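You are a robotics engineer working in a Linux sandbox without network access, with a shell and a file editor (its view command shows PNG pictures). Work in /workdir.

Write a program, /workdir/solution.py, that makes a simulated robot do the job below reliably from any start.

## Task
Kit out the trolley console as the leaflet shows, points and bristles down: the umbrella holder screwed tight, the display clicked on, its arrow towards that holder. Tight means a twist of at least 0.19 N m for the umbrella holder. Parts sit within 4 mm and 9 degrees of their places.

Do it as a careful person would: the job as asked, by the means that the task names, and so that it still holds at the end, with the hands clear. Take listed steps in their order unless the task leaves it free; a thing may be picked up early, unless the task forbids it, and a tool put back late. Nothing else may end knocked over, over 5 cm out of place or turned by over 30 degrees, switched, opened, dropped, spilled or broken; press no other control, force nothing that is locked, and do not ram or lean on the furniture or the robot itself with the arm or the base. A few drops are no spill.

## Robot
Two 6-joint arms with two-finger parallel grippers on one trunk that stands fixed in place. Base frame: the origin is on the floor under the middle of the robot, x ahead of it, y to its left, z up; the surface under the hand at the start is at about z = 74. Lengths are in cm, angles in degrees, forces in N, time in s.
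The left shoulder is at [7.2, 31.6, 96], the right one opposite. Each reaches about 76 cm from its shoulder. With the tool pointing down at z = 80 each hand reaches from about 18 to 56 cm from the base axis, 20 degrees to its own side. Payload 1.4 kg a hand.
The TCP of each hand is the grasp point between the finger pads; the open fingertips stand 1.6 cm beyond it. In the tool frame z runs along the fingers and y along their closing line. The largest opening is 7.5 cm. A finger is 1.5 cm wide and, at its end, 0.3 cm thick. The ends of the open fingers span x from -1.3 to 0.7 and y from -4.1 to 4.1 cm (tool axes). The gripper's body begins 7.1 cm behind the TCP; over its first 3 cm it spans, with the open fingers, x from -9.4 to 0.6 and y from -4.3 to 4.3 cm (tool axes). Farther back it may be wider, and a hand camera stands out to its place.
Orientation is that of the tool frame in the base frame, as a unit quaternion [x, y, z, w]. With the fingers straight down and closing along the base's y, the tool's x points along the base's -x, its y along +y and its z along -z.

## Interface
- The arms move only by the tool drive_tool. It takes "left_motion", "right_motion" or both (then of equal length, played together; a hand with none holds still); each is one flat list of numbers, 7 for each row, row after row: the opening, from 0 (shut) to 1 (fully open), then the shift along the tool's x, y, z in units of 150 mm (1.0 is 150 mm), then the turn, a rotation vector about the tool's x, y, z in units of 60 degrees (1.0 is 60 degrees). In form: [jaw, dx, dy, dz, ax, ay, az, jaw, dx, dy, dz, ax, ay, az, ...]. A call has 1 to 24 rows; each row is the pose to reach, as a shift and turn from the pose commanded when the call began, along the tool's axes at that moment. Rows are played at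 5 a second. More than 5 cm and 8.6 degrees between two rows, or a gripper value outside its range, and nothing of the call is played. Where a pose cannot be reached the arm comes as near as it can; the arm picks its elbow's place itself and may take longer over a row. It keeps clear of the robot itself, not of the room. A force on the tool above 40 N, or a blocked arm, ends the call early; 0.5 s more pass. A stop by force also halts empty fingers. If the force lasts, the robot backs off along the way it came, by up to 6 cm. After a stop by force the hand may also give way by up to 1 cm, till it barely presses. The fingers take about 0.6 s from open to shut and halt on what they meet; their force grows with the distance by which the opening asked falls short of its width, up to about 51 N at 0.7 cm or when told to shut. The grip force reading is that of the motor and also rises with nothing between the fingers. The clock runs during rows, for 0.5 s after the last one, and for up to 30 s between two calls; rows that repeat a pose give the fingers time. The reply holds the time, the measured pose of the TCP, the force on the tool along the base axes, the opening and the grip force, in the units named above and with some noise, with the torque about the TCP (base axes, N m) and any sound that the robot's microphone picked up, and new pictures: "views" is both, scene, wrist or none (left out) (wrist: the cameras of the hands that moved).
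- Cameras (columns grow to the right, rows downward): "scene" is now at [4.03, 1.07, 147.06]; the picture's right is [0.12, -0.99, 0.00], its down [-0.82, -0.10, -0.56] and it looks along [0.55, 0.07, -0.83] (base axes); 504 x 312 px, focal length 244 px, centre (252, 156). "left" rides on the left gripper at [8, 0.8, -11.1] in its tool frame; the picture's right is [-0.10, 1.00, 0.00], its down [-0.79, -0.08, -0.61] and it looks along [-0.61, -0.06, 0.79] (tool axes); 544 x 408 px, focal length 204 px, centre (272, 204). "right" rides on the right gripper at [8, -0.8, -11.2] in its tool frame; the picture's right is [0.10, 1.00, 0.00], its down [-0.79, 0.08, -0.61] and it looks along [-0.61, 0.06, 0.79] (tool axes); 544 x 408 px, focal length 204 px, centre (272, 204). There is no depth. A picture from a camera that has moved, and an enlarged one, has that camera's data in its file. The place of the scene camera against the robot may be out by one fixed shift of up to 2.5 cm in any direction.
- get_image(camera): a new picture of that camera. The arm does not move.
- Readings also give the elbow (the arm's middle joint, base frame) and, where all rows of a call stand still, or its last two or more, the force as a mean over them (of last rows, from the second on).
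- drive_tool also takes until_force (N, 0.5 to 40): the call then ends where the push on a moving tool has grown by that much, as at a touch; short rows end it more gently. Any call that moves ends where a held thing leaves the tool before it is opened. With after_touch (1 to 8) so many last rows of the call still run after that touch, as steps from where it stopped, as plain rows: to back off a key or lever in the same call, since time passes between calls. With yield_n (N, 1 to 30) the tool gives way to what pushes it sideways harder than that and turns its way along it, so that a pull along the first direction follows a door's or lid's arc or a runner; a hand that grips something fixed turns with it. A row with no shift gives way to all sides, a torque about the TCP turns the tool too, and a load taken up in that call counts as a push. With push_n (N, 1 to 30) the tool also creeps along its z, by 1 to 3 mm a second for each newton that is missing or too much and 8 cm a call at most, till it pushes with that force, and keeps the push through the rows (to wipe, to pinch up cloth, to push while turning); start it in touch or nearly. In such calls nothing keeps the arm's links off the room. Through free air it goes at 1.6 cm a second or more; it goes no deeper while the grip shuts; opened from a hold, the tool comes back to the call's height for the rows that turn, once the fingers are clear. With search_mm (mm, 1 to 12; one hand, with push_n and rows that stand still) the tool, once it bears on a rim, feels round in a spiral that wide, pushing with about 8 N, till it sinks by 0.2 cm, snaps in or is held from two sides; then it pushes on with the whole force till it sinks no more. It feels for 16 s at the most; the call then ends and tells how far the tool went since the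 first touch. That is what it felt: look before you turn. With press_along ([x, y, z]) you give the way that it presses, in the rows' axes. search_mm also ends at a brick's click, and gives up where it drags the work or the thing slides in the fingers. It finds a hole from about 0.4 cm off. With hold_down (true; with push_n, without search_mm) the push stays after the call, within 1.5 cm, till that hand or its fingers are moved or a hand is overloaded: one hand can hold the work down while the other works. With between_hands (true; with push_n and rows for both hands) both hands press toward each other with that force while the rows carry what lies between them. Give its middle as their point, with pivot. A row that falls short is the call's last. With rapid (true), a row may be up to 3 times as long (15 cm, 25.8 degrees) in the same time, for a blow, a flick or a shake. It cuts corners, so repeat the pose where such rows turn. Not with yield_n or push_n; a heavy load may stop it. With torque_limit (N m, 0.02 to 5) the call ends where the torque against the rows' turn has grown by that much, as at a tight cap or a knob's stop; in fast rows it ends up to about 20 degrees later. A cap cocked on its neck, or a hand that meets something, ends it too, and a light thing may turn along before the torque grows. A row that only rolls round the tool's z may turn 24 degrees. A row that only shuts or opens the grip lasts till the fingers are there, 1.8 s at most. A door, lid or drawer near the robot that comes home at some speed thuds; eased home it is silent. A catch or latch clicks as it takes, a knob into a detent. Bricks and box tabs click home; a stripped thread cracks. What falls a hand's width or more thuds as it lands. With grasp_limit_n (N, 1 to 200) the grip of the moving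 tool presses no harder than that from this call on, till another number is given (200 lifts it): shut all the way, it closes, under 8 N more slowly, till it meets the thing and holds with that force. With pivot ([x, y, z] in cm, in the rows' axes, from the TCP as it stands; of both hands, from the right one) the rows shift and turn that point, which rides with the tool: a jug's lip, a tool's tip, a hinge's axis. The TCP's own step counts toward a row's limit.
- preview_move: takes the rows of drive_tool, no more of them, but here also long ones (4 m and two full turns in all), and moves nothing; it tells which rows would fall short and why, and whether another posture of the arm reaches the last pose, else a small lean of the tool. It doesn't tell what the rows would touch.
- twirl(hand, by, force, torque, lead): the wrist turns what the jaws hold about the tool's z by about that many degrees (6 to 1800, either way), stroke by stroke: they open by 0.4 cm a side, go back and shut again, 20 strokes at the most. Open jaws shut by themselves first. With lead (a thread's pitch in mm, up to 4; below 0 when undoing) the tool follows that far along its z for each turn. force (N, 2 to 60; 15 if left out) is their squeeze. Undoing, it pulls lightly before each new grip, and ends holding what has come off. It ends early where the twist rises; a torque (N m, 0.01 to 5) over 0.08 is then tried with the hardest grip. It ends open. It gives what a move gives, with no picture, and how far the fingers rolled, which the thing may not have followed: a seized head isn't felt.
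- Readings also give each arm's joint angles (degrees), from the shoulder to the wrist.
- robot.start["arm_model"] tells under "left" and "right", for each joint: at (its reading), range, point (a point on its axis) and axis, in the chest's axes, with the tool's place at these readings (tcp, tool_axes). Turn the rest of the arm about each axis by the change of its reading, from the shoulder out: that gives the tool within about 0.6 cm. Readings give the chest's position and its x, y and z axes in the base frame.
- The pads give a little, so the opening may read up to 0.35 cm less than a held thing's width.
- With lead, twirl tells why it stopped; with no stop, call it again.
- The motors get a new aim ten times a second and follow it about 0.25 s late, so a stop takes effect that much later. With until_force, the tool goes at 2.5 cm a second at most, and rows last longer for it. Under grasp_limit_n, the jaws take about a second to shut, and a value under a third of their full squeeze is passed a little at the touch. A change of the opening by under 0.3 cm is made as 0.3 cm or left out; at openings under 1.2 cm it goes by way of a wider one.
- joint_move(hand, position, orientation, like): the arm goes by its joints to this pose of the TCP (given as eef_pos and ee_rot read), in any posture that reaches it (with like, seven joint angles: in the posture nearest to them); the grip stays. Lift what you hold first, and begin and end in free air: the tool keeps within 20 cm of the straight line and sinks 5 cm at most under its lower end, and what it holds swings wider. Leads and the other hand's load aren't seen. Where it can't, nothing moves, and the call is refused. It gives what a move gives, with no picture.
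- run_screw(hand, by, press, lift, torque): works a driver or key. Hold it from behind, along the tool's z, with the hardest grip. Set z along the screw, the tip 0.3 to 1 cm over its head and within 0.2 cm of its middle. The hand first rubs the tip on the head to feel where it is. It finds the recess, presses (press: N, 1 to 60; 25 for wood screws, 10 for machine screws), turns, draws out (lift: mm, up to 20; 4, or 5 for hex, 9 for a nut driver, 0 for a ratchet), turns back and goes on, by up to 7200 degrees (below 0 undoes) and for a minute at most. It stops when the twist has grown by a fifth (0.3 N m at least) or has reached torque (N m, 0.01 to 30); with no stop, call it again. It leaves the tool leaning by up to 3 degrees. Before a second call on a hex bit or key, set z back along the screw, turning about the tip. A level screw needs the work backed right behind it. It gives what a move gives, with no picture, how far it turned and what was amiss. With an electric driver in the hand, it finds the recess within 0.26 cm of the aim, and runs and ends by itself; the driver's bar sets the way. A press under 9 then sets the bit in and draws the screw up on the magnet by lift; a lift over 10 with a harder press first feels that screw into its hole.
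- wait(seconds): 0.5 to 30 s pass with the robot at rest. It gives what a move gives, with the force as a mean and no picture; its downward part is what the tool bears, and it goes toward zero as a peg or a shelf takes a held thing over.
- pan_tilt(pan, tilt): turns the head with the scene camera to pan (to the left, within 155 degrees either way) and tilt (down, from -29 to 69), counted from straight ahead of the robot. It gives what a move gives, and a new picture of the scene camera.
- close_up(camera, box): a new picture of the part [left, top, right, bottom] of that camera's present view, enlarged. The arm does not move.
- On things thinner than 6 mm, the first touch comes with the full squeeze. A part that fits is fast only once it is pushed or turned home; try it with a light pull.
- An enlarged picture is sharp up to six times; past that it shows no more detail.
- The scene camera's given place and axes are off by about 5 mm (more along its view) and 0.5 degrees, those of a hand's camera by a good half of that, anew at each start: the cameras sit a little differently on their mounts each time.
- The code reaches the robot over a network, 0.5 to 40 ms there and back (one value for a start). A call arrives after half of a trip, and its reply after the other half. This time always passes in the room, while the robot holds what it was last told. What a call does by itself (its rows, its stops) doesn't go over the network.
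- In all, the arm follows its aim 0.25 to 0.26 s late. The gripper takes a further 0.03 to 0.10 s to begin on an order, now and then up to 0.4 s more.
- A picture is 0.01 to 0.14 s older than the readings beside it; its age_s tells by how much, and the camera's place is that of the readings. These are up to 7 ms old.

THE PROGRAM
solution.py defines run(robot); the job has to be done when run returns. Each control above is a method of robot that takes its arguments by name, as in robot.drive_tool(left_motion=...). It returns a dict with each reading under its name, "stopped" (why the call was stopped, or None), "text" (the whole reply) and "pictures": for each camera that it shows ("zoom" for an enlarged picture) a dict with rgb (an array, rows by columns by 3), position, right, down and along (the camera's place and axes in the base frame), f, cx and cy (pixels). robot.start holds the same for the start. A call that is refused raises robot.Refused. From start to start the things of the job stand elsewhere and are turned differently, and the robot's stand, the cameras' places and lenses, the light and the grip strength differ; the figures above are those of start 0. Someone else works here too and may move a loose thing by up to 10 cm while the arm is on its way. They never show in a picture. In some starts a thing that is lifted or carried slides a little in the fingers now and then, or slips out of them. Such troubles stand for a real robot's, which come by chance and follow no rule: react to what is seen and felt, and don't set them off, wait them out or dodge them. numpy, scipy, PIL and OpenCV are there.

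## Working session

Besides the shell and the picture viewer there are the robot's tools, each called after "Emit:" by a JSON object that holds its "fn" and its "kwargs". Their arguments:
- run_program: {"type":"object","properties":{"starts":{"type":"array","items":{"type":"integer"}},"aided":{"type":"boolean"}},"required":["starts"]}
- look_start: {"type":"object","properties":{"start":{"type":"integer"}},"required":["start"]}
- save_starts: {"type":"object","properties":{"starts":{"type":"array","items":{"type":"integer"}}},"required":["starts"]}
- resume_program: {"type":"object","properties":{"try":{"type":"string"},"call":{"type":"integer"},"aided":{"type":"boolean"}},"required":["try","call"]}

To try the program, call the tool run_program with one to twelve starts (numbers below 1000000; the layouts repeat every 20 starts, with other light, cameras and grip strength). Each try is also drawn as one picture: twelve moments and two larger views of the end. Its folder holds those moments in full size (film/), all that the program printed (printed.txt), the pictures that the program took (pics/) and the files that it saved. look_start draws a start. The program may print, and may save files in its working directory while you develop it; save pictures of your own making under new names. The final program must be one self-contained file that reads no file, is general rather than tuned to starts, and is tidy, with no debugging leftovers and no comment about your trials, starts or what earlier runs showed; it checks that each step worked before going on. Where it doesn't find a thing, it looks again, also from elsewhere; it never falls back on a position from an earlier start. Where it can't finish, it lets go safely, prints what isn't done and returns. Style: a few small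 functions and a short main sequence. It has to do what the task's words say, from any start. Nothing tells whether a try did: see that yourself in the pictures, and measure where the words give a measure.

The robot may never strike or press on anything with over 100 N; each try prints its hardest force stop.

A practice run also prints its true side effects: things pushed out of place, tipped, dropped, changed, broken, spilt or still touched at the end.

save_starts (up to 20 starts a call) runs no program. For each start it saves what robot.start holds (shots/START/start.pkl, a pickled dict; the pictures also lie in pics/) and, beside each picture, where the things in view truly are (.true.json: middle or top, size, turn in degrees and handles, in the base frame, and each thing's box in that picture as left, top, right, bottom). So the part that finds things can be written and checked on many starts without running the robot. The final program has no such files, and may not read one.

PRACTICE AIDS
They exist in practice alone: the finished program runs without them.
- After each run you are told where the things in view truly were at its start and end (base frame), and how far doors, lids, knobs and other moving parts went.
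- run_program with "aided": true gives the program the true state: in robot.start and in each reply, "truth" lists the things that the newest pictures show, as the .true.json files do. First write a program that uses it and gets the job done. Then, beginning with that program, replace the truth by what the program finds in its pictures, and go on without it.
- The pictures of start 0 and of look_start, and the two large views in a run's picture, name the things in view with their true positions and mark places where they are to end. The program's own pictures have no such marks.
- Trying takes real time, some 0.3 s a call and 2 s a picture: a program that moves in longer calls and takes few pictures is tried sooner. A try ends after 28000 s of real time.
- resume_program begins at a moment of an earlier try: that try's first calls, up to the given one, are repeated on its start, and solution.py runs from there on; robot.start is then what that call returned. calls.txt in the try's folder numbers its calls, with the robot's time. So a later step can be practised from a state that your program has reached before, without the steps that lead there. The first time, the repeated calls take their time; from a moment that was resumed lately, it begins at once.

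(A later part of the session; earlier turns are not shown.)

```bash
cd /workdir && cat src/f_bench.py src/g_plan.py
```

```text
# ---------------------------------------------------------------- where things are

class Bench:
    """The things on the table as last seen, the arms and the cameras."""

    def __init__(self, robot):
        self.robot = robot
        self.left, self.right = self.arms = Arm(robot, "left"), Arm(robot, "right")
        self.console = Thing("console", console_solids())
        self.gear_block, self.tee_block = Thing("gear block", block_solids()), Thing("tee block", block_solids())
        self.bases = [self.console, self.gear_block, self.tee_block]
        self.parts = make_parts(self.gear_block, self.tee_block)
        self.holder, self.display, self.card, self.finder, self.cleaner = (self.parts[k] for k in (0, 1, 5, 6, 11))
        self.overview, self.towed = None, []

    def arm_for(self, part):
        """The arm that holds a part, or else the one on its side."""
        on_left = part.middle[1] > 0 if part.parent is None else part.block is self.tee_block
        return next((arm for arm in self.arms if arm.held is part), self.left if on_left else self.right)

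    def other(self, arm):
        return self.left if arm is self.right else self.right

    def group(self, base):
        return [base] + [part for part in self.parts if part.parent is base]

    def ground(self, thing):
        """What stands still round a thing."""
        if thing in self.bases:
            return self.standing()
        return [t for t in (self.group(thing.parent) if thing.parent else self.standing()) if t is not thing]

    def besides(self, things):
        known = [thing for base in self.bases if base.local is not None for thing in self.group(base)]
        known += [part for part in self.parts if part.parent not in self.bases]
        known += [thing for arm in self.arms for thing in (arm.hand, *arm.limbs)]
        return [thing for thing in known if thing not in things]

    def enlarged(self, camera, whole, point, radius):
        """A new picture of what lies within a radius of a point."""
        depth = carry(inv(whole.camera), [point])[0, 2]
        half = whole.size * np.clip(radius * whole.f / depth / whole.size[1], 1 / 12, 1 / 2)
        middle = np.clip(whole.pixels([point])[0], half, whole.size - half)
        return self.robot.close_up(camera=camera, box=np.r_[middle - half, middle + half].tolist())["pictures"]["zoom"]

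    def from_above(self, point=None, radius=17.0):
        if point is None:
            return View(self.robot.get_image(camera="scene")["pictures"]["scene"], self.overview.camera)
        return View(self.enlarged("scene", self.overview, point, radius), self.overview.camera)

    def follow(self, base, view, shift=1.0, turn=3.0):
        """Fit a base, with what stands on it, near where it was; tells how well it is seen."""
        things = self.group(base)
        fit = Fit([view], things, self.besides(things), base.pose, spread(shift * FLAT + self.height_doubt * UP, turn * UP))
        if fit.seen > 0.4:
            base.pose = fit.motion @ base.pose
        return fit.seen

    def search(self, base, view):
        """Find a base anywhere on the table."""
        found, before = [], base.local
        for guess in likely_poses(view, self.group(base), pose([52, 0, TABLE]), (32, 56), 1.5):
            base.pose = guess
            found.append((self.follow(base, view, 1.2, 5), base.pose))
        for _, guess in sorted(found, key=lambda f: -f[0])[:4]:
            near, sides = self.from_above(guess[:3, 3] + 3 * UP), []
            for turn in (0, 180):
                base.pose = guess @ pose(yaw=turn)
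                sides.append((self.follow(base, near), base.pose))
            seen, base.pose = max(sides, key=lambda f: f[0])
            say(base.name, np.round([f[0] for f in found], 2), np.round([f[0] for f in sides], 2))  #D
            if seen > 0.44:
                return near
        base.local = before
        raise Trouble(f"the {base.name} is not to be seen")

    def confirm(self, part, doubt):
        """Fit a part in a near picture from above; tells how well it is seen."""
        fit = Fit([self.from_above(part.middle, 8)], [part], self.besides([part]), pose(part.middle), doubt)
        keep("confirm " + part.name, fit)  #D
        part.pose = fit.motion @ part.pose
        return fit.seen

    def gauge(self, part, views):
        """Fit a part in its place, all or only some of the way down; tells how well it is seen."""
        found, part.parent = [], self.console
        for high in (0, 0.7, 1.4, 2.1):
            part.local = shifted(part.place, high * UP)
            mouth = self.console.pose @ pose([*part.place[:2, 3], DECK])
            fit = Fit(views, [part], self.besides([part]), mouth, spread([0.1, 0.1, 0.4], 3 + high))
            keep(("seated " if not high else "raised ") + part.name, fit, part, self.besides([part]))  #D
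            found.append((fit.seen - 0.05 * (high > 0), fit.motion @ part.pose))
        seen, part.pose = max(found, key=lambda f: f[0])
        return seen

    def lay_down(self, part, guess):
        """Slide a part that seems to be on the table along the line of sight onto what is in fact under it."""
        for level in (DECK, BLOCK_TOP, 0):
            part.pose = guess
            ray = part.middle - self.overview.camera[:3, 3]
            part.pose = shifted(guess, ray * level / ray[2])
            if clearance(self.bases, np.array([[[*part.middle[:2], TABLE + level - 0.2]]]), 1) < 0:
                return

    def seek(self, part):
        """Find a lost part: in its place, where it waited, near where it was last, or anywhere on the table."""
        last, part.missing = part.middle, False
        if self.gauge(part, [self.from_above((self.console.pose @ part.place)[:3, 3] + 4 * UP, 8)]) > 0.5:
            return
        part.parent, part.local = part.block, part.home
        if self.confirm(part, spread([0.2, 0.2, 0.4], 3)) > 0.5:
            return
        part.parent = None
        for x, y in [last[:2]] + [(self.table_edge + x, y) for x in (16, 44) for y in (0, 40, -40)]:
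            view, found = self.from_above([x, y, TABLE], 16), []
            view.ignore([*self.besides([part]), self.leaflet])
            for rest in part.rests:
                for guess in likely_poses(view, [part], shifted(rest, [x, y, TABLE]), (16, 23), 0.35):
                    self.lay_down(part, guess)
                    found.append((self.confirm(part, spread([0.3, 0.3, 0.05], [2, 2, 5])), part.pose))
            seen, part.pose = max(found, key=lambda f: f[0])
            say("  sought", seen, part.middle, part.pose[:3, 2])  #D
            if seen > 0.55:
                return
        part.pose = pose(last * FLAT)
        raise Missing(part)

    def survey(self, pan, tilt):
        """Find the console and the blocks, and set the scene camera right by them."""
        picture = self.robot.pan_tilt(pan=pan, tilt=tilt)["pictures"]["scene"]
        self.overview = View(picture, given_pose(picture))
        self.height_doubt = 1.5
        views = [self.search(base, self.overview) for base in self.bases]
        lift = TABLE - np.mean([base.pose[2, 3] for base in self.bases])
        camera, self.height_doubt = shifted(self.overview.camera, lift * UP), 0.0
        for base in self.bases:
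            base.pose = upright(base.pose, TABLE)
        for _ in range(3):
            for view, base in zip(views, self.bases):
                view.camera = self.overview.camera = camera
                self.follow(base, view, 0.3, 1)
            things = self.standing()
            fit = Fit(views, things, self.besides(things), self.console.pose, spread(0.3, 0.5))
            camera = inv(fit.motion) @ camera
            say(lift, fit.seen, fit.x * [1, 1, 1, 57, 57, 57])  #D
        self.mark_bounds()

    def mark_bounds(self):
        """The table's front edge is the first line across it; the leaflet stands behind the console."""
        corners = [carry(base.pose, base.solids[0].points)[:, 0] for base in self.bases]
        self.leaflet = Thing("leaflet", [slab(6, 46, -3, 30, at=(3, 0))], pose([corners[0].max() + 2.5, self.console.pose[1, 3], TABLE], pitch=15))
        xs = np.arange(np.concatenate(corners).min() - 1, 16, -0.25)
        pixels = self.overview.pixels(np.stack(np.broadcast_arrays(xs[:, None], np.arange(-25, 25), TABLE), -1))
        lines = norm(np.median(self.overview.slopes(pixels, 1.0)[1], axis=1)) > 0.06
        self.table_edge = xs[lines.argmax()] - 0.5

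    def standing(self):
        return [thing for base in self.bases for thing in self.group(base)]

    def from_hand(self, arm, point=None, radius=6.0):
        if point is None:
            return arm.see(self.robot.get_image(camera=arm.side)["pictures"][arm.side])
        whole = View(self.robot.start["pictures"][arm.side], arm.pose @ arm.mount)
        return arm.see(self.enlarged(arm.side, whole, point, radius))

    def look(self, arm, things=None, view=None):
        """Find out where the hand truly is, from how its camera sees things that stand still."""
        things, view = things or self.standing(), view or self.from_hand(arm)
        doubt, change = arm.expect()
        view.camera = arm.pose @ arm.mount
        fit = Fit([view], things, self.besides(things + arm.limbs), arm.pose, doubt)
        keep("look", fit)  #D
        if fit.seen < 0.38:
            raise Trouble("things are not where they were")
        arm.learn(fit, doubt, change)
        view.camera = arm.pose @ arm.mount
        return view


def likely_poses(view, things, middle, extent, spacing, count=6):
    """The few places and turns of the first of some things, about a pose, at which the most of their edges are seen."""
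    shifts = np.mgrid[-extent[0]:extent[0]:spacing, -extent[1]:extent[1]:spacing, 0:1].reshape(3, -1).T
    poses, scores = [], []
    for yaw in range(0, 360, 10):
        things[0].pose = pose(middle[:3, 3], yaw) @ shifted(middle, -middle[:3, 3])
        score = Edges(view, things, []).score(pose(shifts), 1.5)
        scores.append(np.sort(score)[-300:])
        poses.append(shifted(things[0].pose, shifts[score.argsort()[-300:]]))
    poses, scores, best = np.concatenate(poses), np.concatenate(scores), []
    for _ in range(count):
        best.append(poses[scores.argmax()])
        scores[(norm(poses[:, :3, 3] - best[-1][:3, 3]) < 1.5 + 2 * spacing) & (abs(wrap(yaw_of(poses) - yaw_of(best[-1]))) < 25)] = 0
    return best


# ---------------------------------------------------------------- choosing grips and ways

PAD = pose([-0.15, 0, 0.75])
LEANS = np.array([0, 8, 15, 22, 30, 38, 46, 55, 65, -8, -15, -22, -30])
SLANTS = np.array([50, 58, 66, 74, -50, -58, -66])
LIFT = 3.5
EASY_REACH = 40.5, -3.0, -95.0  # x, y and yaw of the console that suit both arms' joints best
TRAIL = 37.0  # a block that is pulled by one end follows like a trailer of this length


def clearance(things, points, most):
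    """The least distance from the things, up to `most`, for each set of points (sets x points x 3)."""
    flat = points.reshape(-1, 3)
    distance = np.full(len(flat), float(most))
    low = np.flatnonzero(flat[:, 2] < TABLE + 25)
    x, y, z = flat[low].T.copy()
    for thing in things:
        corners = carry(thing.pose, np.vstack([solid.points for solid in thing.solids]))
        start, end = corners.min(0) - most, corners.max(0) + most
        near = low[(z < end[2]) & (x > start[0]) & (x < end[0]) & (y > start[1]) & (y < end[1])]
        own = carry(inv(thing.pose), flat[near])
        for solid in thing.solids:
            if len(near) and np.ptp(solid.points[:, 2]) > 0.1:
                distance[near] = np.minimum(distance[near], solid.distance(own, most))
    return distance.reshape(points.shape[:-1]).min(-1)


def slack_at(arm, tools, lift=LIFT):
    return np.minimum(arm.angles(tools)[1], arm.angles(shifted(tools, lift * UP))[1])


def merit(bench, arm, tools, opening, spared, lift=LIFT):
    """How well each tool pose keeps off the joints' ends and off other things; below zero it will not do."""
    slack = slack_at(arm, tools, lift)
    value, able = np.minimum(slack - 2, -1.0), slack > 2
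    points = carry(tools[able], gripper_points(opening, 0.5))
    room = clearance([t for t in [*bench.parts, bench.leaflet] if t not in spared], points, 1.5)
    room = np.minimum(room, clearance([bench.other(arm).hand], points, 5) - 3.5)
    floor = np.minimum(clearance([b for b in bench.bases if b not in spared], points, 1), points[..., 2].min(-1) - TABLE)
    ease = 10 + np.minimum(slack[able], 12) / 2 + 8 * np.sqrt(np.maximum(room, 0))
    value[able] = np.where((room > 0.2) & (floor > -0.15), ease, ease / 50 - 1)
    return value


def sight(bench, arm, tools, point, part):
    """From 0 to 1, how freely the hand's camera sees a point from each tool pose."""
    rays = np.linspace((tools @ arm.mount)[..., :3, 3], point, 50, axis=-2)
    return np.maximum(clearance([p for p in bench.parts if p is not part], rays, 1), 0)


def grips(part):
    """Tool poses in the part's frame: headings x leans. A lying part is taken aslant, with the fingers' very ends."""
    leans, pad = (SLANTS, pose([0, 0, 1.95 - part.width / 2])) if part.lying else (LEANS, PAD)
    return tool_pose(part.height * UP, np.array(part.headings)[:, None], leans) @ inv(pad)


def seat_for(bench, part):
    """Where the part is let go: at its place, or as much higher as keeps the fingers off the deck."""
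    thread = 0.5 if part is bench.holder else 0
    return shifted(bench.console.pose @ part.place, max(DECK + 1.25 - part.place[2, 3] - part.height, thread) * UP)


def second_sight(bench, arm, tools, point):
    """From 0 to 1, how well the scene camera sees a point past the hand, and from another side than the hand's camera."""
    line_of_sight = unit(bench.overview.camera[:3, 3] - point)
    ray = carry(inv(tools), point + np.arange(4, 30)[:, None] * line_of_sight)
    room = np.min([solid.distance(ray.reshape(-1, 3), 3) for solid in gripper_solids(1.0)[6:8]], 0).reshape(ray.shape[:-1])
    apart = norm(np.cross(unit((tools @ arm.mount)[..., :3, 3] - point), line_of_sight))
    return np.maximum(room.min(-1), 0) / 3 * np.minimum(apart / 0.6, 1)


def placing_merit(bench, arm, part, tools):
    mouth = carry(bench.console.pose, [[*part.place[:2, 3], DECK]])[0]
    value = merit(bench, arm, tools, part.width + 0.8, [part], max(part.rim + 2.5 - part.place[2, 3], LIFT))
    bonus = 5 * sight(bench, arm, tools, mouth, part) + 3 * second_sight(bench, arm, tools, mouth)
    return value + np.where(value > 0, bonus, bonus / 50)


def placing_merits(bench, arm, part):
    """For each grip, the merit of placing the part, turned in the best of the ways in which it fits."""
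    value = placing_merit(bench, arm, part, seat_for(bench, part) @ grips(part))
    return np.maximum(value, value.max(0)) if len(part.spins) > 1 and part.parent is not bench.console else value


def times_tried(part, tools):
    return sum(abs(tools - tried)[..., :3, :3].max((-2, -1)) < 0.1 for tried in part.tried)


def choose_grip(bench, arm, part):
    """The best grip that serves both where the part is and where it goes, rather one not yet tried; or None."""
    options = grips(part)
    taking, placing = merit(bench, arm, part.pose @ options, part.width + 1.0, [part]), placing_merits(bench, arm, part)
    awkward = abs(np.degrees(np.arcsin(-options[..., 2, 0])) - 10) / 5 + 30 * abs((part.pose @ options)[..., 2, 1])
    awkward += 6 * times_tried(part, options)
    value = np.where(np.minimum(taking, placing) > 0, 100 + (taking + placing) / 2 - awkward, -1)
    best = np.unravel_index(value.argmax(), value.shape)
    say(part.name, "heading", part.headings[best[0]], "lean", np.degrees(np.arcsin(-options[best][2, 0])), "merit", value[best])  #D
    return options[best] if value[best] > 0 else None


def route(bench, arm, goal):
    """Joint readings along a smooth way to a tool pose that keeps the hand and its load clear."""
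    load = [arm.held] if arm.held else []
    points = [gripper_points(round(arm.opening if load else arm.jaw), 1.2)] + [carry(part.local, part.points) for part in load]
    things = [t for t in [*bench.bases, *bench.parts, bench.leaflet] if t not in load]
    ends, rng = np.array([arm.aim, goal]), np.random.default_rng(0)
    best = np.inf, None, None
    for width in (1, 3, 5, 8):
        out = unit((ends[:, :3, 3] - SHOULDER[arm.side]) * FLAT)
        rise = rng.uniform(0, 1, (16, 1, 1)) * 0.6 + rng.uniform(0, 0.4, (16, 2, 1))
        tilts = Rotation.from_rotvec((np.cross(out, UP) * rise * rng.uniform(0.2, 1, (16, 2, 1))).reshape(-1, 3))
        vias = shifted(ends, 24 * rise * UP + width * (rng.standard_normal((16, 2, 3)) - out / 2))
        vias[..., :3, :3] = tilts.as_matrix().reshape(16, 2, 3, 3) @ ends[:, :3, :3]
        knots = np.tile(arm.angles(ends)[0][[0, 0, 1, 1]], (16, 1, 1))
        knots[:, 1:3] = np.clip(arm.angles(vias)[0], JOINT_RANGE[:, 0] + 2, JOINT_RANGE[:, 1] - 2)
        tools = arm.frames(curve(knots, 28))[-1]
        swept = carry(tools, np.vstack(points))
        room = np.minimum(clearance(things, swept, 3.5), swept[..., 2].min(-1) - TABLE)
        steps = norm(np.gradient(tools[..., :3, 3], axis=1))
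        cost = (steps * (1 + (3.5 - room) ** 3)).sum(1) + 100 * np.maximum(room[0, [0, -1]].min() - room.min(1), 0)
        k = cost.argmin()
        best = min(best, (cost[k], knots[k], room[k]), key=lambda b: b[0])
        if best[2][7:-7].min() > 2.5 and best[2].min() > best[2][[0, -1]].min() - 0.2:
            break
    say("route", width, best[0], best[2][::3])  #D
    if best[2].min() < min(0.15, best[2][0] - 0.1):
        raise Trouble("there is no free way for the hand")
    return curve(best[1], 400)


def curve(knots, count):
    t = (1 - np.cos(np.linspace(0, np.pi, count))) / 2
    return np.c_[(1 - t) ** 3, 3 * t * (1 - t) ** 2, 3 * t ** 2 * (1 - t), t ** 3] @ knots


def swing(arm, goal):
    """Go straight by the joints, high above the table."""
    arm.sweep(curve(arm.angles(np.array([arm.aim, arm.aim, goal, goal]))[0], 400))


def travel(bench, arm, goal):
    arm.sweep(route(bench, arm, goal))


# ---------------------------------------------------------------- bringing the work within reach

# the console's walls that can be pinched: the place, the heading along the wall, and its thickness
WALLS = ([((0.5, 6.48), 0, 4.6)] + [((-10.2, y), 0, 1.1) for y in (-8.2, -2.7, 2.7, 8.2)]
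         + [((-12.96, y), 90, 1.1) for y in (-5.4, 0, 5.4)])
PINCHES = [(tool_pose([*at, DECK - 0.4 - width / 12], heading + turn, lean) @ inv(PAD), width)
           for at, heading, width in WALLS for turn in (0, 180) for lean in LEANS[1:7]]


def pinch_cost(grip, width):
    """The thick wall and upright fingers give the surest hold."""
    return 3 - width / 4 + abs(grip[2, 0]) / 2 + abs(grip[1, 3]) / 40


def pinchable(bench, arm, tools, width):
    return merit(bench, arm, tools, width + 1.6, [bench.console]) > 0


def table_room(bench, base, poses, *more):
    """For each pose of a base, its distance from other things on the table and how far it keeps behind the table's edge."""
    rim = carry(poses, surface(base.solids[1:2], 1.5) * FLAT + UP)
    others = [t for t in [*bench.bases, *bench.parts, *more] if t is not base and t.parent is None]
    return clearance(others, rim, 2), rim[..., 0].min(-1) - bench.table_edge


def least_by_region(values, regions):
    least = np.full(regions.max() + 1, np.inf)
    np.minimum.at(least, regions[regions > 0], values[regions > 0])
    return least[regions]


def cheapest_way(cells, toll, start, ends):
    """Flat indices of the cheapest way through a grid's open cells, each cell having a cost for ending there."""
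    nodes, places = np.flatnonzero(cells), np.argwhere(cells)
    a, b = KDTree(places).query_pairs(1.8, output_type="ndarray").T
    lengths = norm(places[a] - places[b]) * (toll[cells][a] + toll[cells][b])
    first = np.searchsorted(nodes, start)
    cost, before = dijkstra(csr_matrix((lengths, (a, b)), (len(nodes),) * 2), False, first, True)
    way = [(ends[cells] + cost / 200).argmin()]
    while way[-1] != first:
        way.append(before[way[-1]])
    return nodes[way[::-1]]


def next_drag(bench):
    """Arm, grip, wall thickness and path for the first of the few drags that bring the console within easy reach."""
    start, (best_x, best_y, best_yaw) = bench.console.pose, EASY_REACH
    goal = pose([max(best_x, bench.table_edge + 10), best_y, TABLE], best_yaw)
    x, y, yaw = np.mgrid[-6:36:1.5, -30:30:1.5, -15:376:7.5]
    poses = shifted(goal @ pose(yaw=yaw), np.stack([x, y, 0 * x], -1))
    far = np.hypot(norm(poses[..., :3, 3] - start[:3, 3]), (yaw - (yaw_of(start) - best_yaw) % 360) / 5)
    here = far.argmin()
    poses.reshape(-1, 4, 4)[here] = start
    room, inside = np.stack([table_room(bench, bench.console, row, bench.leaflet) for row in poses], 1)
    free = (room > -0.7) & (inside > -4) | (far < 2)
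    toll = 1 + 2 * (2 - room) ** 2 + np.maximum(-inside, 0)
    flaws = np.hypot(norm(poses[..., :3, 3] - goal[:3, 3]), wrap(yaw_of(poses) - best_yaw) / 4) - 0.8 * room
    flaws += 4 * np.maximum(1.3 - room, 0) + 1.5 * np.maximum(-inside, 0)
    options = []
    for arm, (grip, width) in product(bench.arms, PINCHES):
        slack = np.full(free.shape, -9, np.float32)
        slack[free] = slack_at(arm, poses[free] @ grip)
        if not pinchable(bench, arm, start[None] @ grip, width)[0]:
            slack[far < 3] = -9
        cost = np.maximum(12 - slack, 0) / 8 + float(pinch_cost(grip, width))
        for cells, brushing in ((room > 0.3) | (far < 2), 0), (free, 4):
            regions = ndimage.label(cells & (slack > np.minimum(far - 1, 5)), np.ones((3, 3, 3)), np.int16)[0]
            options.append((arm, grip, width, regions, cost + brushing))
    least, best = flaws.flat[here], None
    for *_, regions, cost in options * 4:
        flaws = np.minimum(flaws, least_by_region(flaws, regions) + cost)
    for arm, grip, width, regions, cost in options:
        if least_by_region(flaws, regions).flat[here] + cost.flat[here] < least:
            way = cheapest_way(regions == regions.flat[here], toll, here, flaws)
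            way = way[np.cumprod(pinchable(bench, arm, poses.reshape(-1, 4, 4)[way] @ grip, width)) > 0]
            if len(way) > 1 and flaws.flat[way[-1]] + cost.flat[here] < least:
                least, best = flaws.flat[way[-1]] + cost.flat[here], (arm, grip, width, poses.reshape(-1, 4, 4)[way])
    return best


def steadying_pinch(bench, arm):
    """The grip, and the wall's thickness, by which an arm holds the console still, well away from the holder."""
    for grip, width in sorted(PINCHES, key=lambda pinch: pinch_cost(*pinch) + pinch[0][0, 3]):
        if pinchable(bench, arm, bench.console.pose[None] @ grip, width)[0] and slack_at(arm, bench.console.pose @ grip) > 6:
            return grip, width
    raise Trouble("the console cannot be held")


def towing_path(bench):
    """Poses through which the gear block trails after the cleaner till card and finder are easily reached."""
    block, arm, handle = bench.gear_block, bench.right, bench.cleaner.home[:3, 3] * FLAT
    pulls = np.mgrid[-24:4:2, -16:17:2, 0:1].reshape(3, -1).T
    yaw, paths = np.full(len(pulls), yaw_of(block.pose)), []
    for t in np.linspace(0, 1, 16):
        paths.append(pose(carry(block.pose, [handle]) + pulls * [t ** 3, t * (2 - t), 0], yaw) @ pose(-handle))
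        yaw = yaw + np.degrees((pulls * [3 * t * t, 2 - 2 * t, 0] * paths[-1][:, :3, 0]).sum(1) / 15 / TRAIL)
    room, inside = np.array([table_room(bench, block, poses) for poses in paths[1:]]).min(0)
    value = -norm(pulls) / 3 + 10 * np.minimum(room - 1.2, 0) + np.minimum(inside, 0) - 200 * ((room < -0.4) | (inside < -5))
    for part in {bench.card, bench.finder} & set(bench.group(block)):
        options = grips(part)[placing_merits(bench, arm, part) > 0]
        slack = slack_at(arm, (paths[-1] @ part.local)[:, None] @ options).max(1, initial=-99)
        value += np.minimum(slack, 12) + 3 * np.minimum(slack - 5, 0)
    say("tow", pulls[value.argmax()], value.max(), room[value.argmax()], inside[value.argmax()])  #D
    return np.array(paths)[:, value.argmax()]


def longest_stroke(bench, arm, part):
    """Grips, turning clockwise, for the longest stroke that the arm can make round a standing part."""
    options = tool_pose(part.height * UP, np.arange(360, 0, -6)[:, None], LEANS[:4]) @ inv(PAD)
    able = merit(bench, arm, part.pose @ options, part.width + 1.0, [part]) > 0
    counts = np.cumprod([np.roll(able, -k, 0) for k in range(32)], 0).sum(0)
    first, lean = np.unravel_index((counts - LEANS[:4] / 4).argmax(), counts.shape)
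    say("stroke", counts[first, lean], LEANS[lean])  #D
    if counts[first, lean] < 3:
        raise Trouble(f"there is no room to turn the {part.name}")
    return np.roll(options[:, lean], -first, 0)[:counts[first, lean]]
```

```bash
cd /workdir && cat src/c_kit.py src/e_arm.py
```

```text
# ---------------------------------------------------------------- the kit

GREY, DARK, BLACK, WHITE, STEEL = (100, 100, 106), (55, 54, 56), (22, 22, 24), (225, 220, 215), (150, 145, 145)
WOOD, WOOD_SIDE, BARE_WOOD, TABLE_TOP = (170, 120, 80), (105, 72, 42), (215, 175, 125), (175, 155, 118)
ORANGE, YELLOW, GOLD, RED = (245, 115, 50), (235, 210, 50), (215, 165, 35), (185, 35, 30)
PINK, GREEN, BLUE, SCREEN = (215, 50, 95), (35, 100, 55), (45, 80, 165), (200, 205, 160)
DECK, BLOCK_TOP = 3.6, 2.4
TEE_HOLES = [(-5.5 + 2.8 * k, -6.6) for k in range(6)]


def console_solids():
    flat = DECK, DECK + 0.004
    holes = [(1.26, (-5.5, 5.0)), (0.83, (-5.5, 1.2)), (1.67, (7.2, -2.8))] + [(0.6, at) for at in TEE_HOLES]
    slots = [(10.18, 0.35, (1.4, 7.0)), (4.15, 0.5, (-3.8, -3.0)), (4.15, 0.5, (2.2, -3.0)), (1.62, 0.42, (11.2, -6.0)),
             (7.36, 3.95, (1.0, 2.2))]
    return ([slab(27, 17.55, 0.5, DECK - 0.01, DARK, corner=2.2), slab(27, 17.55, DECK - 0.01, DECK, GREY, corner=2.2),
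             slab(1.78, 1.78, DECK, DECK + 0.55, ORANGE, (10.4, 0.4), 0.1), rod(0.72, DECK, 4.85, STEEL, (10.6, 5.8))]
            + [rod(4.43, *flat, BLACK, (-10.2, y), 48) for y in (-5.4, 0, 5.4)]
            + [rod(width, *flat, BLACK, at) for width, at in holes]
            + [slab(long, wide, *flat, BLACK, at) for long, wide, at in slots])


def block_solids():
    return [slab(19, 24, 0, BLOCK_TOP - 0.01, WOOD_SIDE), slab(19, 24, BLOCK_TOP - 0.01, BLOCK_TOP, WOOD)]


def ball(colour):
    return [turned([(2.135 * np.sin(a), 2.135 * (1 - np.cos(a))) for a in np.linspace(0, np.pi, 17)], colour, sides=32)]


def tee(long, colour):
    return [turned([(0.07, 0), (0.275, 0.85), (0.275, long - 0.9)], colour),
            turned([(0.275, long - 0.9), (0.56, long - 0.1), (0.56, long)], colour)]


def chip(colour):
    return [disc(3.98, 0.33, 2.0, colour), disc(2.43, 0.35, 2.0, WHITE)]


def holder():
    return [rod(3.8, 0, 1.6, BLACK, sides=36), turned([(1.7, 1.6), (1.7, 9.4), (1.6, 9.5)], STEEL, sides=36),
            rod(3.0, 9.5, 9.505, BLACK, sides=36)]


def display():
    arrow = Solid([(x, y, z) for x, y in ((-0.67, 0.8), (0.67, 0.8), (0, 1.53)) for z in (1.7, 1.705)], RED)
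    return [slab(4.35, 4.35, 0, 1.67, BLACK, corner=0.75, bevel=0.1), slab(3.33, 3.33, 1.67, 1.7, SCREEN), arrow]


def card():
    return [slab(10, 0.18, 0, 11, WHITE), slab(9.96, 0.02, 9.24, 10.93, GREEN, (0, -0.09))]


def finder():
    return ([slab(7.18, 3.77, 0, 9.66, WHITE, corner=0.7, bevel=0.22), slab(5.37, 0.1, 2.97, 7.72, BLACK, (0, -1.89))]
            + [rod(2.36, 9.66, 10.2, BLACK, (x, 0)) for x in (-1.57, 1.57)])


def pen():
    return [turned([(0.35, 0), (0.62, 0.3), (0.62, 6.28)], WHITE), turned([(0.66, 6.28), (0.66, 9.26), (0.58, 9.6)], BLUE)]


def pencil():
    return [turned([(0.06, 0), (0.39, 1.7)], BARE_WOOD), rod(0.78, 1.7, 8.9, GREEN)]


def cleaner():
    return [rod(1.58, 0, 1.35, WHITE), turned([(0.82, 1.35), (0.82, 3.13), (0.68, 4.82)], GOLD),
            turned([(0.68, 4.82), (0.9, 7.9), (0.76, 9.1)], GOLD)]


def fork():
    prongs = [slab(0.5, 0.26, 0, 3.6, STEEL, (x, 0)) for x in (-0.5, 0.5)]
    return [slab(2.14, 0.82, 3.6, 7.6, RED, corner=0.35, bevel=0.4), *prongs]


ANY_WAY, BY_FACES, BY_SIDES, ONE_WAY = range(0, 360, 15), (0, 180), (0, 90, 180, 270), (0,)


class Part(Thing):
    """A part: where it waits on its block, where it goes on the console, and how wide and high it is gripped."""

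    def __init__(self, name, solids, block, at, place, width, height, headings=ANY_WAY, spins=None, rim=DECK):
        super().__init__(name, solids, pose(at), block)
        self.block, self.home, self.place = block, pose(at), pose(place)
        self.width, self.height, self.headings, self.spins = width, height, headings, np.array(spins or headings)
        self.rim, self.clips, self.fast, self.tried = rim, name == "display", rim == DECK, []
        self.rests = [pose()] * (at[2] > 1) + [pose(width / 2 * UP, pitch=90)] * (headings is ANY_WAY and height > 4)
        self.points = surface(solids, 0.8)
        self.length = max(solid.points[:, 2].max() for solid in solids)

    @property
    def middle(self):
        return carry(self.pose, [self.length / 2 * UP])[0]

    @property
    def lying(self):
        return self.parent is None and self.pose[2, 2] < 0.7

    @property
    def play(self):
        if self.parent is None:
            return spread(0.3, 4)
        return spread(0.4 * FLAT, 3 * UP) if self.home[2, 3] == BLOCK_TOP else spread(0.06 * FLAT, 2.5)

    @property
    def seated(self):
        off, middle = inv(self.place) @ self.local, [self.length / 2 * UP]
        there = self.parent is not None and self.parent.name == "console" and not self.missing
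        return there and self.fast and norm(carry(off, middle) - middle)[0] < 0.35 and off[2, 2] > 0.99


def make_parts(gear, tees):
    """The parts in the order of the leaflet."""
    return [
        Part("umbrella holder", holder(), gear, (5.4, -0.4, 2.4), (10.6, 5.8, DECK), 3.4, 8.0, rim=DECK + 1.25),
        Part("display", display(), gear, (5.5, -7.8, 2.4), (10.4, 0.4, DECK), 4.4, 1.2, BY_SIDES, ONE_WAY, DECK + 0.58),
        Part("orange ball", ball(ORANGE), tees, (0, 7.8, 1.87), (-10.2, 5.4, 2.0), 4.27, 2.3),
        Part("yellow ball", ball(YELLOW), tees, (-6.2, 7.8, 1.87), (-10.2, 0, 2.0), 4.27, 2.3),
        Part("white ball", ball(WHITE), tees, (6.2, 7.8, 1.87), (-10.2, -5.4, 2.0), 4.27, 2.3),
        Part("score card", card(), gear, (3.4, 10.0, 0.4), (1.4, 7.0, 0.8), 0.2, 7.0, BY_FACES, ONE_WAY),
        Part("laser finder", finder(), gear, (-4.3, 2.8, 2.4), (1.0, 2.2, 0.8), 3.8, 7.5, BY_FACES, ONE_WAY),
        Part("marker pen", pen(), tees, (6.6, -4.5, 0.4), (-5.5, 5.0, 0.8), 1.35, 8.0),
        Part("score pencil", pencil(), tees, (2.2, -4.5, 0.4), (-5.5, 1.2, 0.8), 0.7, 7.8),
        Part("blue chip", chip(BLUE), tees, (-4.5, 1.0, 0.4), (2.2, -3.0, 2.0), 0.33, 3.4, BY_FACES),
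        Part("red chip", chip(RED), tees, (4.5, 1.0, 0.4), (-3.8, -3.0, 2.0), 0.33, 3.4, BY_FACES),
        Part("groove cleaner", cleaner(), gear, (-0.5, -8.8, 0.4), (7.2, -2.8, 0.8), 1.8, 8.0),
        Part("pitch fork", fork(), gear, (-5.5, -8.8, 0.4), (11.2, -6.0, 0.8), 0.9, 6.4, BY_FACES),
        Part("short tee 1", tee(5.4, PINK), tees, (-2.2, -9.0, 0.4), (*TEE_HOLES[5], 0.8), 1.1, 4.9),
        Part("short tee 2", tee(5.4, PINK), tees, (-6.6, -4.5, 0.4), (*TEE_HOLES[4], 0.8), 1.1, 4.9),
        Part("long tee 1", tee(7.0, WHITE), tees, (6.6, -9.0, 0.4), (*TEE_HOLES[3], 0.8), 1.1, 6.5),
        Part("long tee 2", tee(7.0, WHITE), tees, (2.2, -9.0, 0.4), (*TEE_HOLES[2], 0.8), 1.1, 6.5),
        Part("long tee 3", tee(7.0, WHITE), tees, (-6.6, -9.0, 0.4), (*TEE_HOLES[1], 0.8), 1.1, 6.5),
        Part("long tee 4", tee(7.0, WHITE), tees, (-2.2, -4.5, 0.4), (*TEE_HOLES[0], 0.8), 1.1, 6.5)]


@lru_cache
def gripper_solids(opening):
    cuts = [(1.35, -0.6, 0.26), (-0.9, -2.7, 0.59), (-5.25, -6.15, 2.36), (-6.3, -9.4, 2.36)]
    fingers = [Solid([(x, s * (opening / 2 + y), z) for z, back, thick in cuts[k:k + 2]
                      for x in (back, 0.6) for y in (0.03 - 0.04 * z, thick)], DARK if k < 2 else None)
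               for s in (-1, 1) for k in range(3)]
    return fingers + [slab(10, 8.6, -9, -6.3, at=(-4.4, 0)), rod(6.5, -20, -9, at=(-4.4, 0), sides=8),
                      slab(11, 3, -13.8, -11.2, at=(4.5, 0))]


@lru_cache
def gripper_points(opening, spacing):
    solids = gripper_solids(opening)
    return np.vstack([surface(solids[:6], spacing) + 0.2 * UP, surface(solids[6:], 2.5 * spacing)])


# ---------------------------------------------------------------- an arm that learns how its readings err

class Trouble(Exception):
    """A step did not work."""


class Missing(Trouble):
    """A thing is not where it was believed to be."""

    def __init__(self, thing):
        super().__init__(f"the {thing.name} is not where it was")
        thing.missing = True


class Arm:
    """Moves in true poses. Its errors are six joint offsets, a shift of the arm, and a rest that holds nearby."""

    NEARBY = spread(0.4, 0.7)

    def __init__(self, robot, side):
        self.robot, self.side, self.jaw, self.held = robot, side, 7.5, None
        self.errors = np.zeros(15)
        self.doubt = np.diag(np.r_[0.6, 1.2, 3, 4.5, 1.8, 2.2, 0.7, 0.7, 0.6, np.zeros(6)] ** 2)
        self.doubt[9:, 9:] = self.NEARBY
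        self.hand = Thing("hand", [])
        self.limbs = [Thing("limb", [rod(8, -3, long + 3, sides=8)]) for long in (UPPER_ARM, FOREARM, WRIST)]
        self.take(robot.start)
        self.command, self.seen_at = self.read, self.pose
        self.given_mount = self.mount = inv(self.read) @ given_pose(robot.start["pictures"][side])
        outward = 1 if side == "left" else -1
        self.rest_pose = tool_pose([22, 50 * outward, 100], 50 * outward, 15)

    def take(self, reply):
        self.reply = reply
        self.force, self.moment = (np.array(reply[f"{self.side}_{name}"]) for name in ("force", "moment"))
        self.opening = reply[self.side + "_gripper_width"]
        self.hand.solids = gripper_solids(round(self.opening, 1))
        self.read = pose(reply[self.side + "_eef_pos"])
        self.read[:3, :3] = Rotation.from_quat(reply[self.side + "_ee_rot"]).as_matrix()
        self.refresh()

    def refresh(self):
        for thing, T in zip([*self.limbs, self.hand], self.frames(joints(self.side, self.read)[0])):
            thing.pose = T

    @property
    def pose(self):
        return self.hand.pose

    @property
    def aim(self):
        return self.frames(joints(self.side, self.command)[0])[-1]

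    def shift(self, errors):
        middle = np.array([0, 20, 85, 75, 0, 0])
        tools = links(self.side, [middle, middle + errors[:6]])[-1]
        return errors[6:9] + tools[0, :3, 3] - tools[1, :3, 3]

    def frames(self, q, errors=None):
        """The true frames of shoulder, elbow, wrist and tool at these readings of the joints."""
        errors = self.errors if errors is None else errors
        shoulder, elbow, wrist, _, tool = shifted(np.array(links(self.side, q + errors[:6])), self.shift(errors))
        return shoulder, elbow, wrist, tool @ step(errors[9:])

    def angles(self, T):
        """The joint readings for true tool poses, and by how many degrees they keep off their ends."""
        true, beyond = joints(self.side, shifted(T @ inv(step(self.errors[9:])), -self.shift(self.errors)))
        q = true - self.errors[:6]
        slack = np.minimum(q - JOINT_RANGE[:, 0], JOINT_RANGE[:, 1] - q).min(-1) - 100 * beyond
        return q, np.minimum(slack, 3 * off_trunk(self.side, T))

    def raised(self, T, height):
        """A tool pose so much higher, and tipped outward if the arm does not get there otherwise."""
        axis, higher = np.cross(unit((T[:3, 3] - SHOULDER[self.side]) * FLAT), UP), shifted(T, height * UP)
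        for tip in np.radians(np.linspace(0, 3 * height, 10)):
            higher[:3, :3] = Rotation.from_rotvec(tip * axis).as_matrix() @ T[:3, :3]
            if self.angles(higher)[1] > 3:
                break
        return higher

    def braced(self, T, push):
        """The aim that keeps the soft wrist at a tool pose while the fingers push down so hard."""
        q = self.angles(T)[0]
        lever = np.degrees(self.frames(q + np.eye(6))[-1][:, 2, 3] - T[2, 3]) / 100
        return self.frames(q - np.clip(WRIST_GIVE * lever * push, -10, 10))[-1]

    def see(self, picture):
        """A view from a picture of the hand's camera, which also tells the latest readings."""
        self.read = given_pose(picture) @ inv(self.given_mount)
        if abs(self.force[2]) < 4:  # a free arm rests near its command, the record of which stops put out of step
            self.command = self.command @ step(0.33 * step_between(self.command, self.read))
        self.refresh()
        return View(picture, self.pose @ self.mount)

    def expect(self):
        """The covariance of the true tool pose here, and how that pose changes with the errors."""
        far, turn = gap_between(self.seen_at, self.pose)
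        kept = np.r_[np.ones(9), np.full(6, np.exp(-far / 15 - turn / 60))]
        self.errors, self.doubt = self.errors * kept, self.doubt * np.outer(kept, kept)
        self.doubt[9:, 9:] += self.NEARBY * (1.2 - kept[-1] ** 2)
        self.refresh()
        self.seen_at, q = self.pose, joints(self.side, self.read)[0]
        change = np.array([step_between(self.pose, self.frames(q, self.errors + e / 1e3)[-1]) * 1e3 for e in np.eye(15)]).T
        return change @ self.doubt @ change.T, change

    def learn(self, fit, doubt, change):
        """A Kalman update from a fit of standing things: they seem to have moved against the tool's error."""
        gain = self.doubt @ change.T @ inv(doubt)
        true = inv(fit.motion) @ self.pose
        self.doubt = self.doubt - gain @ (doubt - fit.doubt) @ gain.T
        for _ in range(3):
            self.errors = self.errors + gain @ step_between(self.pose, true)
            self.refresh()

    def drive(self, poses, **how):
        """Play true tool poses as rows; tells why they were stopped, if they were."""
        poses = np.array([*line(self.aim, poses[0], 4), *poses[1:]])
        commands = links(self.side, self.angles(poses)[0])[-1]
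        for first in range(0, len(commands), 24):
            chunk = commands[first:first + 24]
            steps = np.array([step_between(self.command, T) for T in chunk])
            rows = np.c_[np.full(len(chunk), self.jaw / 7.5), steps[:, :3] / 15, np.degrees(steps[:, 3:]) / 60]
            self.take(self.robot.drive_tool(**{self.side + "_motion": rows.round(5).ravel().tolist()}, **how))
            self.stopped = self.reply["stopped"] or ("out of reach" in self.reply["text"] and "out of reach")
            self.command = self.read if self.stopped else chunk[-1]
            if self.stopped:
                break
        return self.stopped

    def sweep(self, way):
        """Follow a finely spaced way of joint readings through free air, gently at both ends."""
        tools = self.frames(way)[-1]
        pace = np.max([np.array(gap_between(A, B)) / [5, 8] for A, B in zip(tools[::10], tools[1::10])])
        self.drive(tools[np.linspace(0, len(tools) - 1, int(1.15 * pace * len(tools)) + 4).round().astype(int)[1:]])
        if self.stopped:
            raise Trouble("the arm was stopped on its way")

    def move(self, goal, speed=8.0, rest=0, **how):
        """A straight move at so many cm a second."""
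        return self.drive(line(self.aim, goal, speed / 5) + [goal] * rest, **how)

    def nudge(self, goal, **how):
        """A move that also makes up for how far the tool now stands off its aim."""
        return self.move(goal @ inv(self.pose) @ self.aim, **how)

    def open(self, width):
        self.jaw = float(np.clip(width, 0, 7.5))
        self.drive([self.aim] * 3)

    def holds(self, part):
        return part.width / 8 < self.opening < part.width + 0.3

    def lose(self):
        self.held.attach(None)
        self.held.missing, self.held = True, None


def line(start, goal, spacing):
    """Poses on the straight way from one pose to another."""
    far, turn = gap_between(start, goal)
    count = int(max(far / spacing, turn / min(7, 4 * spacing))) + 1
    return [start @ step(step_between(start, goal) * k / count) for k in range(1, count + 1)]
```

```bash
cd /workdir && N=60 W=170 ./pt 55 "score card" 036; echo ......; ./lg 55 036 | grep -n -E "=====|Trouble" | cut -c1-120 | head -80
```

```text
===== score card call 317 clock 487.60
score card heading 0 lean .00 merit -1.00
tow [-14 6 0] -5.90 .04 -3.60
 [111] waiting groove cleaner .64 72 [-. -.01 -. .37 .53 -.08]
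 reach 4.50 [-.09 -.13 .06 .04 .01 .22] [-.2 -.1 1.7]
 reach 0 [-.19 -.01 .08 .33 -.06 .02] [-1. -.2 1.5]
 drag [.51 .06 -.01 .05 -.27 -.23] [.34 .43] [3.3 -5.4 4.9] [-.11 .14 .05] 1.62 None
 drag [1.16 .21 .09 .62 -1.93 -.78] [1.15 2.58] [1. -8.1 5.8] [.03 .14 .07] 1.62 None
 drag [-.08 .27 .05 .31 -.39 .3] [1.16 2.91] [1.3 -4.6 4.1] [-.31 .11 -.08] 1.62 None
 drag [.42 .5 .1 .76 -.35 -.49] [1.63 3.67] [-6.1 -5.4 3.7] [.01 -.03 -.05] 1.62 None
 drag [-.4 .26 .15 .85 .09 .56] [1.51 3.94] [1.7 -5.2 .9] [-.16 -.01 .01] 1.62 None
 drag [-.04 .63 .41 1.63 -.14 .33] [1.85 5.2] [9.7 -4.1 -5.] [-.14 -.07 -.06] 1.62 None
 drag [-.28 .51 .35 .97 .26 .49] [2.13 5.87] [6.5 -4.5 -.3] [-.11 -.22 .] 1.62 None
 drag [-.08 .86 .68 2.14 .19 .24] [2.73 7.77] [5.5 -3. -.5] [-.14 -.21 .] 1.62 None
 drag [-.29 .41 .45 .95 .55 .18] [3.02 8.53] [7.5 -2.6 -.2] [-.1 -.24 -.03] 1.62 None
 drag [-.31 .4 .35 .83 .56 -.05] [3.31 9.21] [7.3 -1.9 .9] [-.1 -.26 .] 1.62 None
 drag [-.33 .13 .14 .08 .57 .26] [3.45 9.25] [10.6 -1. -1.1] [.01 -.28 -.01] 1.62 None
 drag [-.18 -.08 .07 -.16 .39 -.02] [3.41 9.05] [8.4 -1.2 -.8] [.04 -.3 .02] 1.62 None
 drag [-.03 -.04 -.18 -.01 .25 .02] [3.32 9.03] [7.2 .2 -.7] [. -.32 -.04] 1.62 None
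 drag [.01 -.46 -.26 -1.09 -.15 -.28] [2.98 7.92] [9.3 -.7 -3.8] [.1 -.25 .04] 1.62 None
 drag [.17 -.32 -.14 -.63 -.42 -.1] [2.74 7.32] [9. -.5 -1.9] [. -.19 -.04] 1.62 None
 drag [.06 -.33 -.23 -.68 -.25 .12] [2.47 6.7] [2.7 .7 .9] [-.07 -.24 -.02] 1.62 None
 refind console .79 [48.81 -3.36] -94.57
 refind gear block .54 [48.29 -27.92] -99.21
 refind tee block .80 [56.34 26.51] -86.40
score card heading 0 lean .00 merit -1.00
tow [0 -4 0] -404.03 1.39 -3.70
 [114] waiting groove cleaner .90 33 [-. -.01 -. .09 -1.07 .01]
 reach 4.50 [.06 .03 .02 .23 .4 -.12] [-2.3 -.1 .2]
 reach 0 [.21 .05 .05 -.58 .1 .11] [-2.1 -.2 1.4]
 reach 0 [.13 .08 .14 -.17 -.07 .23] [-1.2 .2 .5]
 drag [-.3 -.06 .05 -.03 .73 -.33] [.27 .81] [-1.5 1.7 .3] [.03 -.02 -.02] 1.55 None
 drag [-.68 -.14 .07 -.31 1.44 .28] [.76 2.23] [1.9 4. -1.5] [.08 .04 -.09] 1.55 None
 drag [-.67 -.26 . -.39 1.51 .31] [1.23 3.8] [-2. 5.7 2.1] [. -.02 .02] 1.55 None
 drag [-.29 -.4 -.02 -.67 .69 .23] [1.51 4.64] [-1.8 5. 1.5] [.14 . .] 1.55 None
 drag [-.29 -.41 -.07 -.74 .45 .19] [1.84 5.33] [-4.1 8.9 3.2] [-.01 .02 -.01] 1.55 None
 drag [-.23 -.38 -.05 -.65 .38 .05] [2.16 5.95] [2.9 5.8 3.9] [.06 .24 .07] 1.55 None
 drag [-.28 -.34 -.09 -.89 .29 .04] [2.5 6.64] [-5.7 7.2 4.4] [-.04 -.01 -.07] 1.55 None
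 drag [-.27 -.3 -.01 -.26 .64 .49] [2.76 7.4] [.4 7.6 3.2] [-.07 .2 .01] 1.55 None
 drag [-.11 -.23 -.02 -.25 .31 .11] [2.93 7.81] [-5.6 6.9 2.8] [.09 .18 -.03] 1.55 None
 drag [-.06 -.22 -.06 -.57 .15 -.05] [3.07 8.22] [-7.3 8.1 4.8] [.09 .05 .01] 1.55 None
 drag [.21 -.07 -.01 -.24 -.33 -.33] [3.01 8.03] [.7 5.3 4.5] [.23 .22 -.01] 1.55 None
 drag [.06 -.06 -. -.07 -.33 -.06] [3.04 7.81] [-1.4 6.1 3.6] [.18 .2 -.09] 1.55 None
 drag [.05 -.07 -.04 -.16 -.25 .02] [3.07 7.73] [-4.6 8.1 7.4] [-.15 .19 .01] 1.55 None
 drag [.01 -.02 .01 .08 -. .39] [3.05 7.75] [-7.4 7.8 4.3] [-.07 .13 -.03] 1.55 None
 drag [.02 -.02 -.02 -.08 -.01 .17] [3.03 7.84] [-4.5 5. 5.1] [.06 .22 .04] 1.55 None
 drag [.04 -.01 -.02 . -.08 .17] [3. 7.82] [-5.6 6.4 5.3] [.09 .26 .05] 1.55 None
 refind console .79 [48.81 -3.36] -94.56
 refind gear block .62 [48.3 -30.21] -91.98
 refind tee block .80 [56.34 26.51] -86.40
score card heading 0 lean .00 merit -1.00
Trouble: the score card is out of reach
 refind console .79 [48.81 -3.36] -94.56
 refind gear block .62 [48.31 -30.21] -91.97
 refind tee block .80 [56.34 26.51] -86.39
score card heading 0 lean .00 merit -1.00
Trouble: the score card is out of reach
 refind console .79 [48.81 -3.36] -94.56
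 refind gear block .62 [48.31 -30.21] -91.96
 refind tee block .80 [56.34 26.51] -86.40
......
41:===== umbrella holder call 53 clock 114.00
126:===== display call 190 clock 357.90
159:===== orange ball call 220 clock 388.90
201:===== yellow ball call 262 clock 435.10
231:===== white ball call 290 clock 462.70
261:===== score card call 317 clock 487.60
322:Trouble: the score card is out of reach
327:Trouble: the score card is out of reach
332:Trouble: the score card is out of reach
337:Trouble: the score card is out of reach
342:Trouble: the score card is out of reach
347:Trouble: the score card is out of reach
352:Trouble: the score card is out of reach
357:Trouble: the score card is out of reach
361:===== laser finder call 413 clock 568.20
381:Trouble: the arm was stopped on its way
490:===== marker pen call 546 clock 740.20
524:===== score pencil call 579 clock 776.20
557:===== blue chip call 609 clock 804.70
588:===== red chip call 637 clock 832.30
621:===== groove cleaner call 667 clock 859.40
668:===== pitch fork call 714 clock 916.70
700:===== short tee 1 call 747 clock 965.50
747:===== short tee 2 call 796 clock 1027.20
794:===== long tee 1 call 842 clock 1074.20
827:===== long tee 2 call 872 clock 1101.40
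868:===== long tee 3 call 913 clock 1146.70
900:===== long tee 4 call 946 clock 1189.70
962:===== score card call 1014 clock 1254.00
995:Trouble: the console is not to be seen
1017:Trouble: the console is not to be seen
1039:Trouble: the console is not to be seen
1061:Trouble: the console is not to be seen
1083:Trouble: the console is not to be seen
1105:Trouble: the console is not to be seen
1127:Trouble: the console is not to be seen
1149:Trouble: the console is not to be seen
1169:Trouble: things are not where they were
1193:Trouble: the console is not to be seen
1215:Trouble: the console is not to be seen
1237:Trouble: the console is not to be seen
1259:Trouble: the console is not to be seen
1281:Trouble: the console is not to be seen
1303:Trouble: the console is not to be seen
1325:Trouble: the console is not to be seen
1347:Trouble: the console is not to be seen
1369:Trouble: the console is not to be seen
1391:Trouble: the console is not to be seen
1413:Trouble: the console is not to be seen
```

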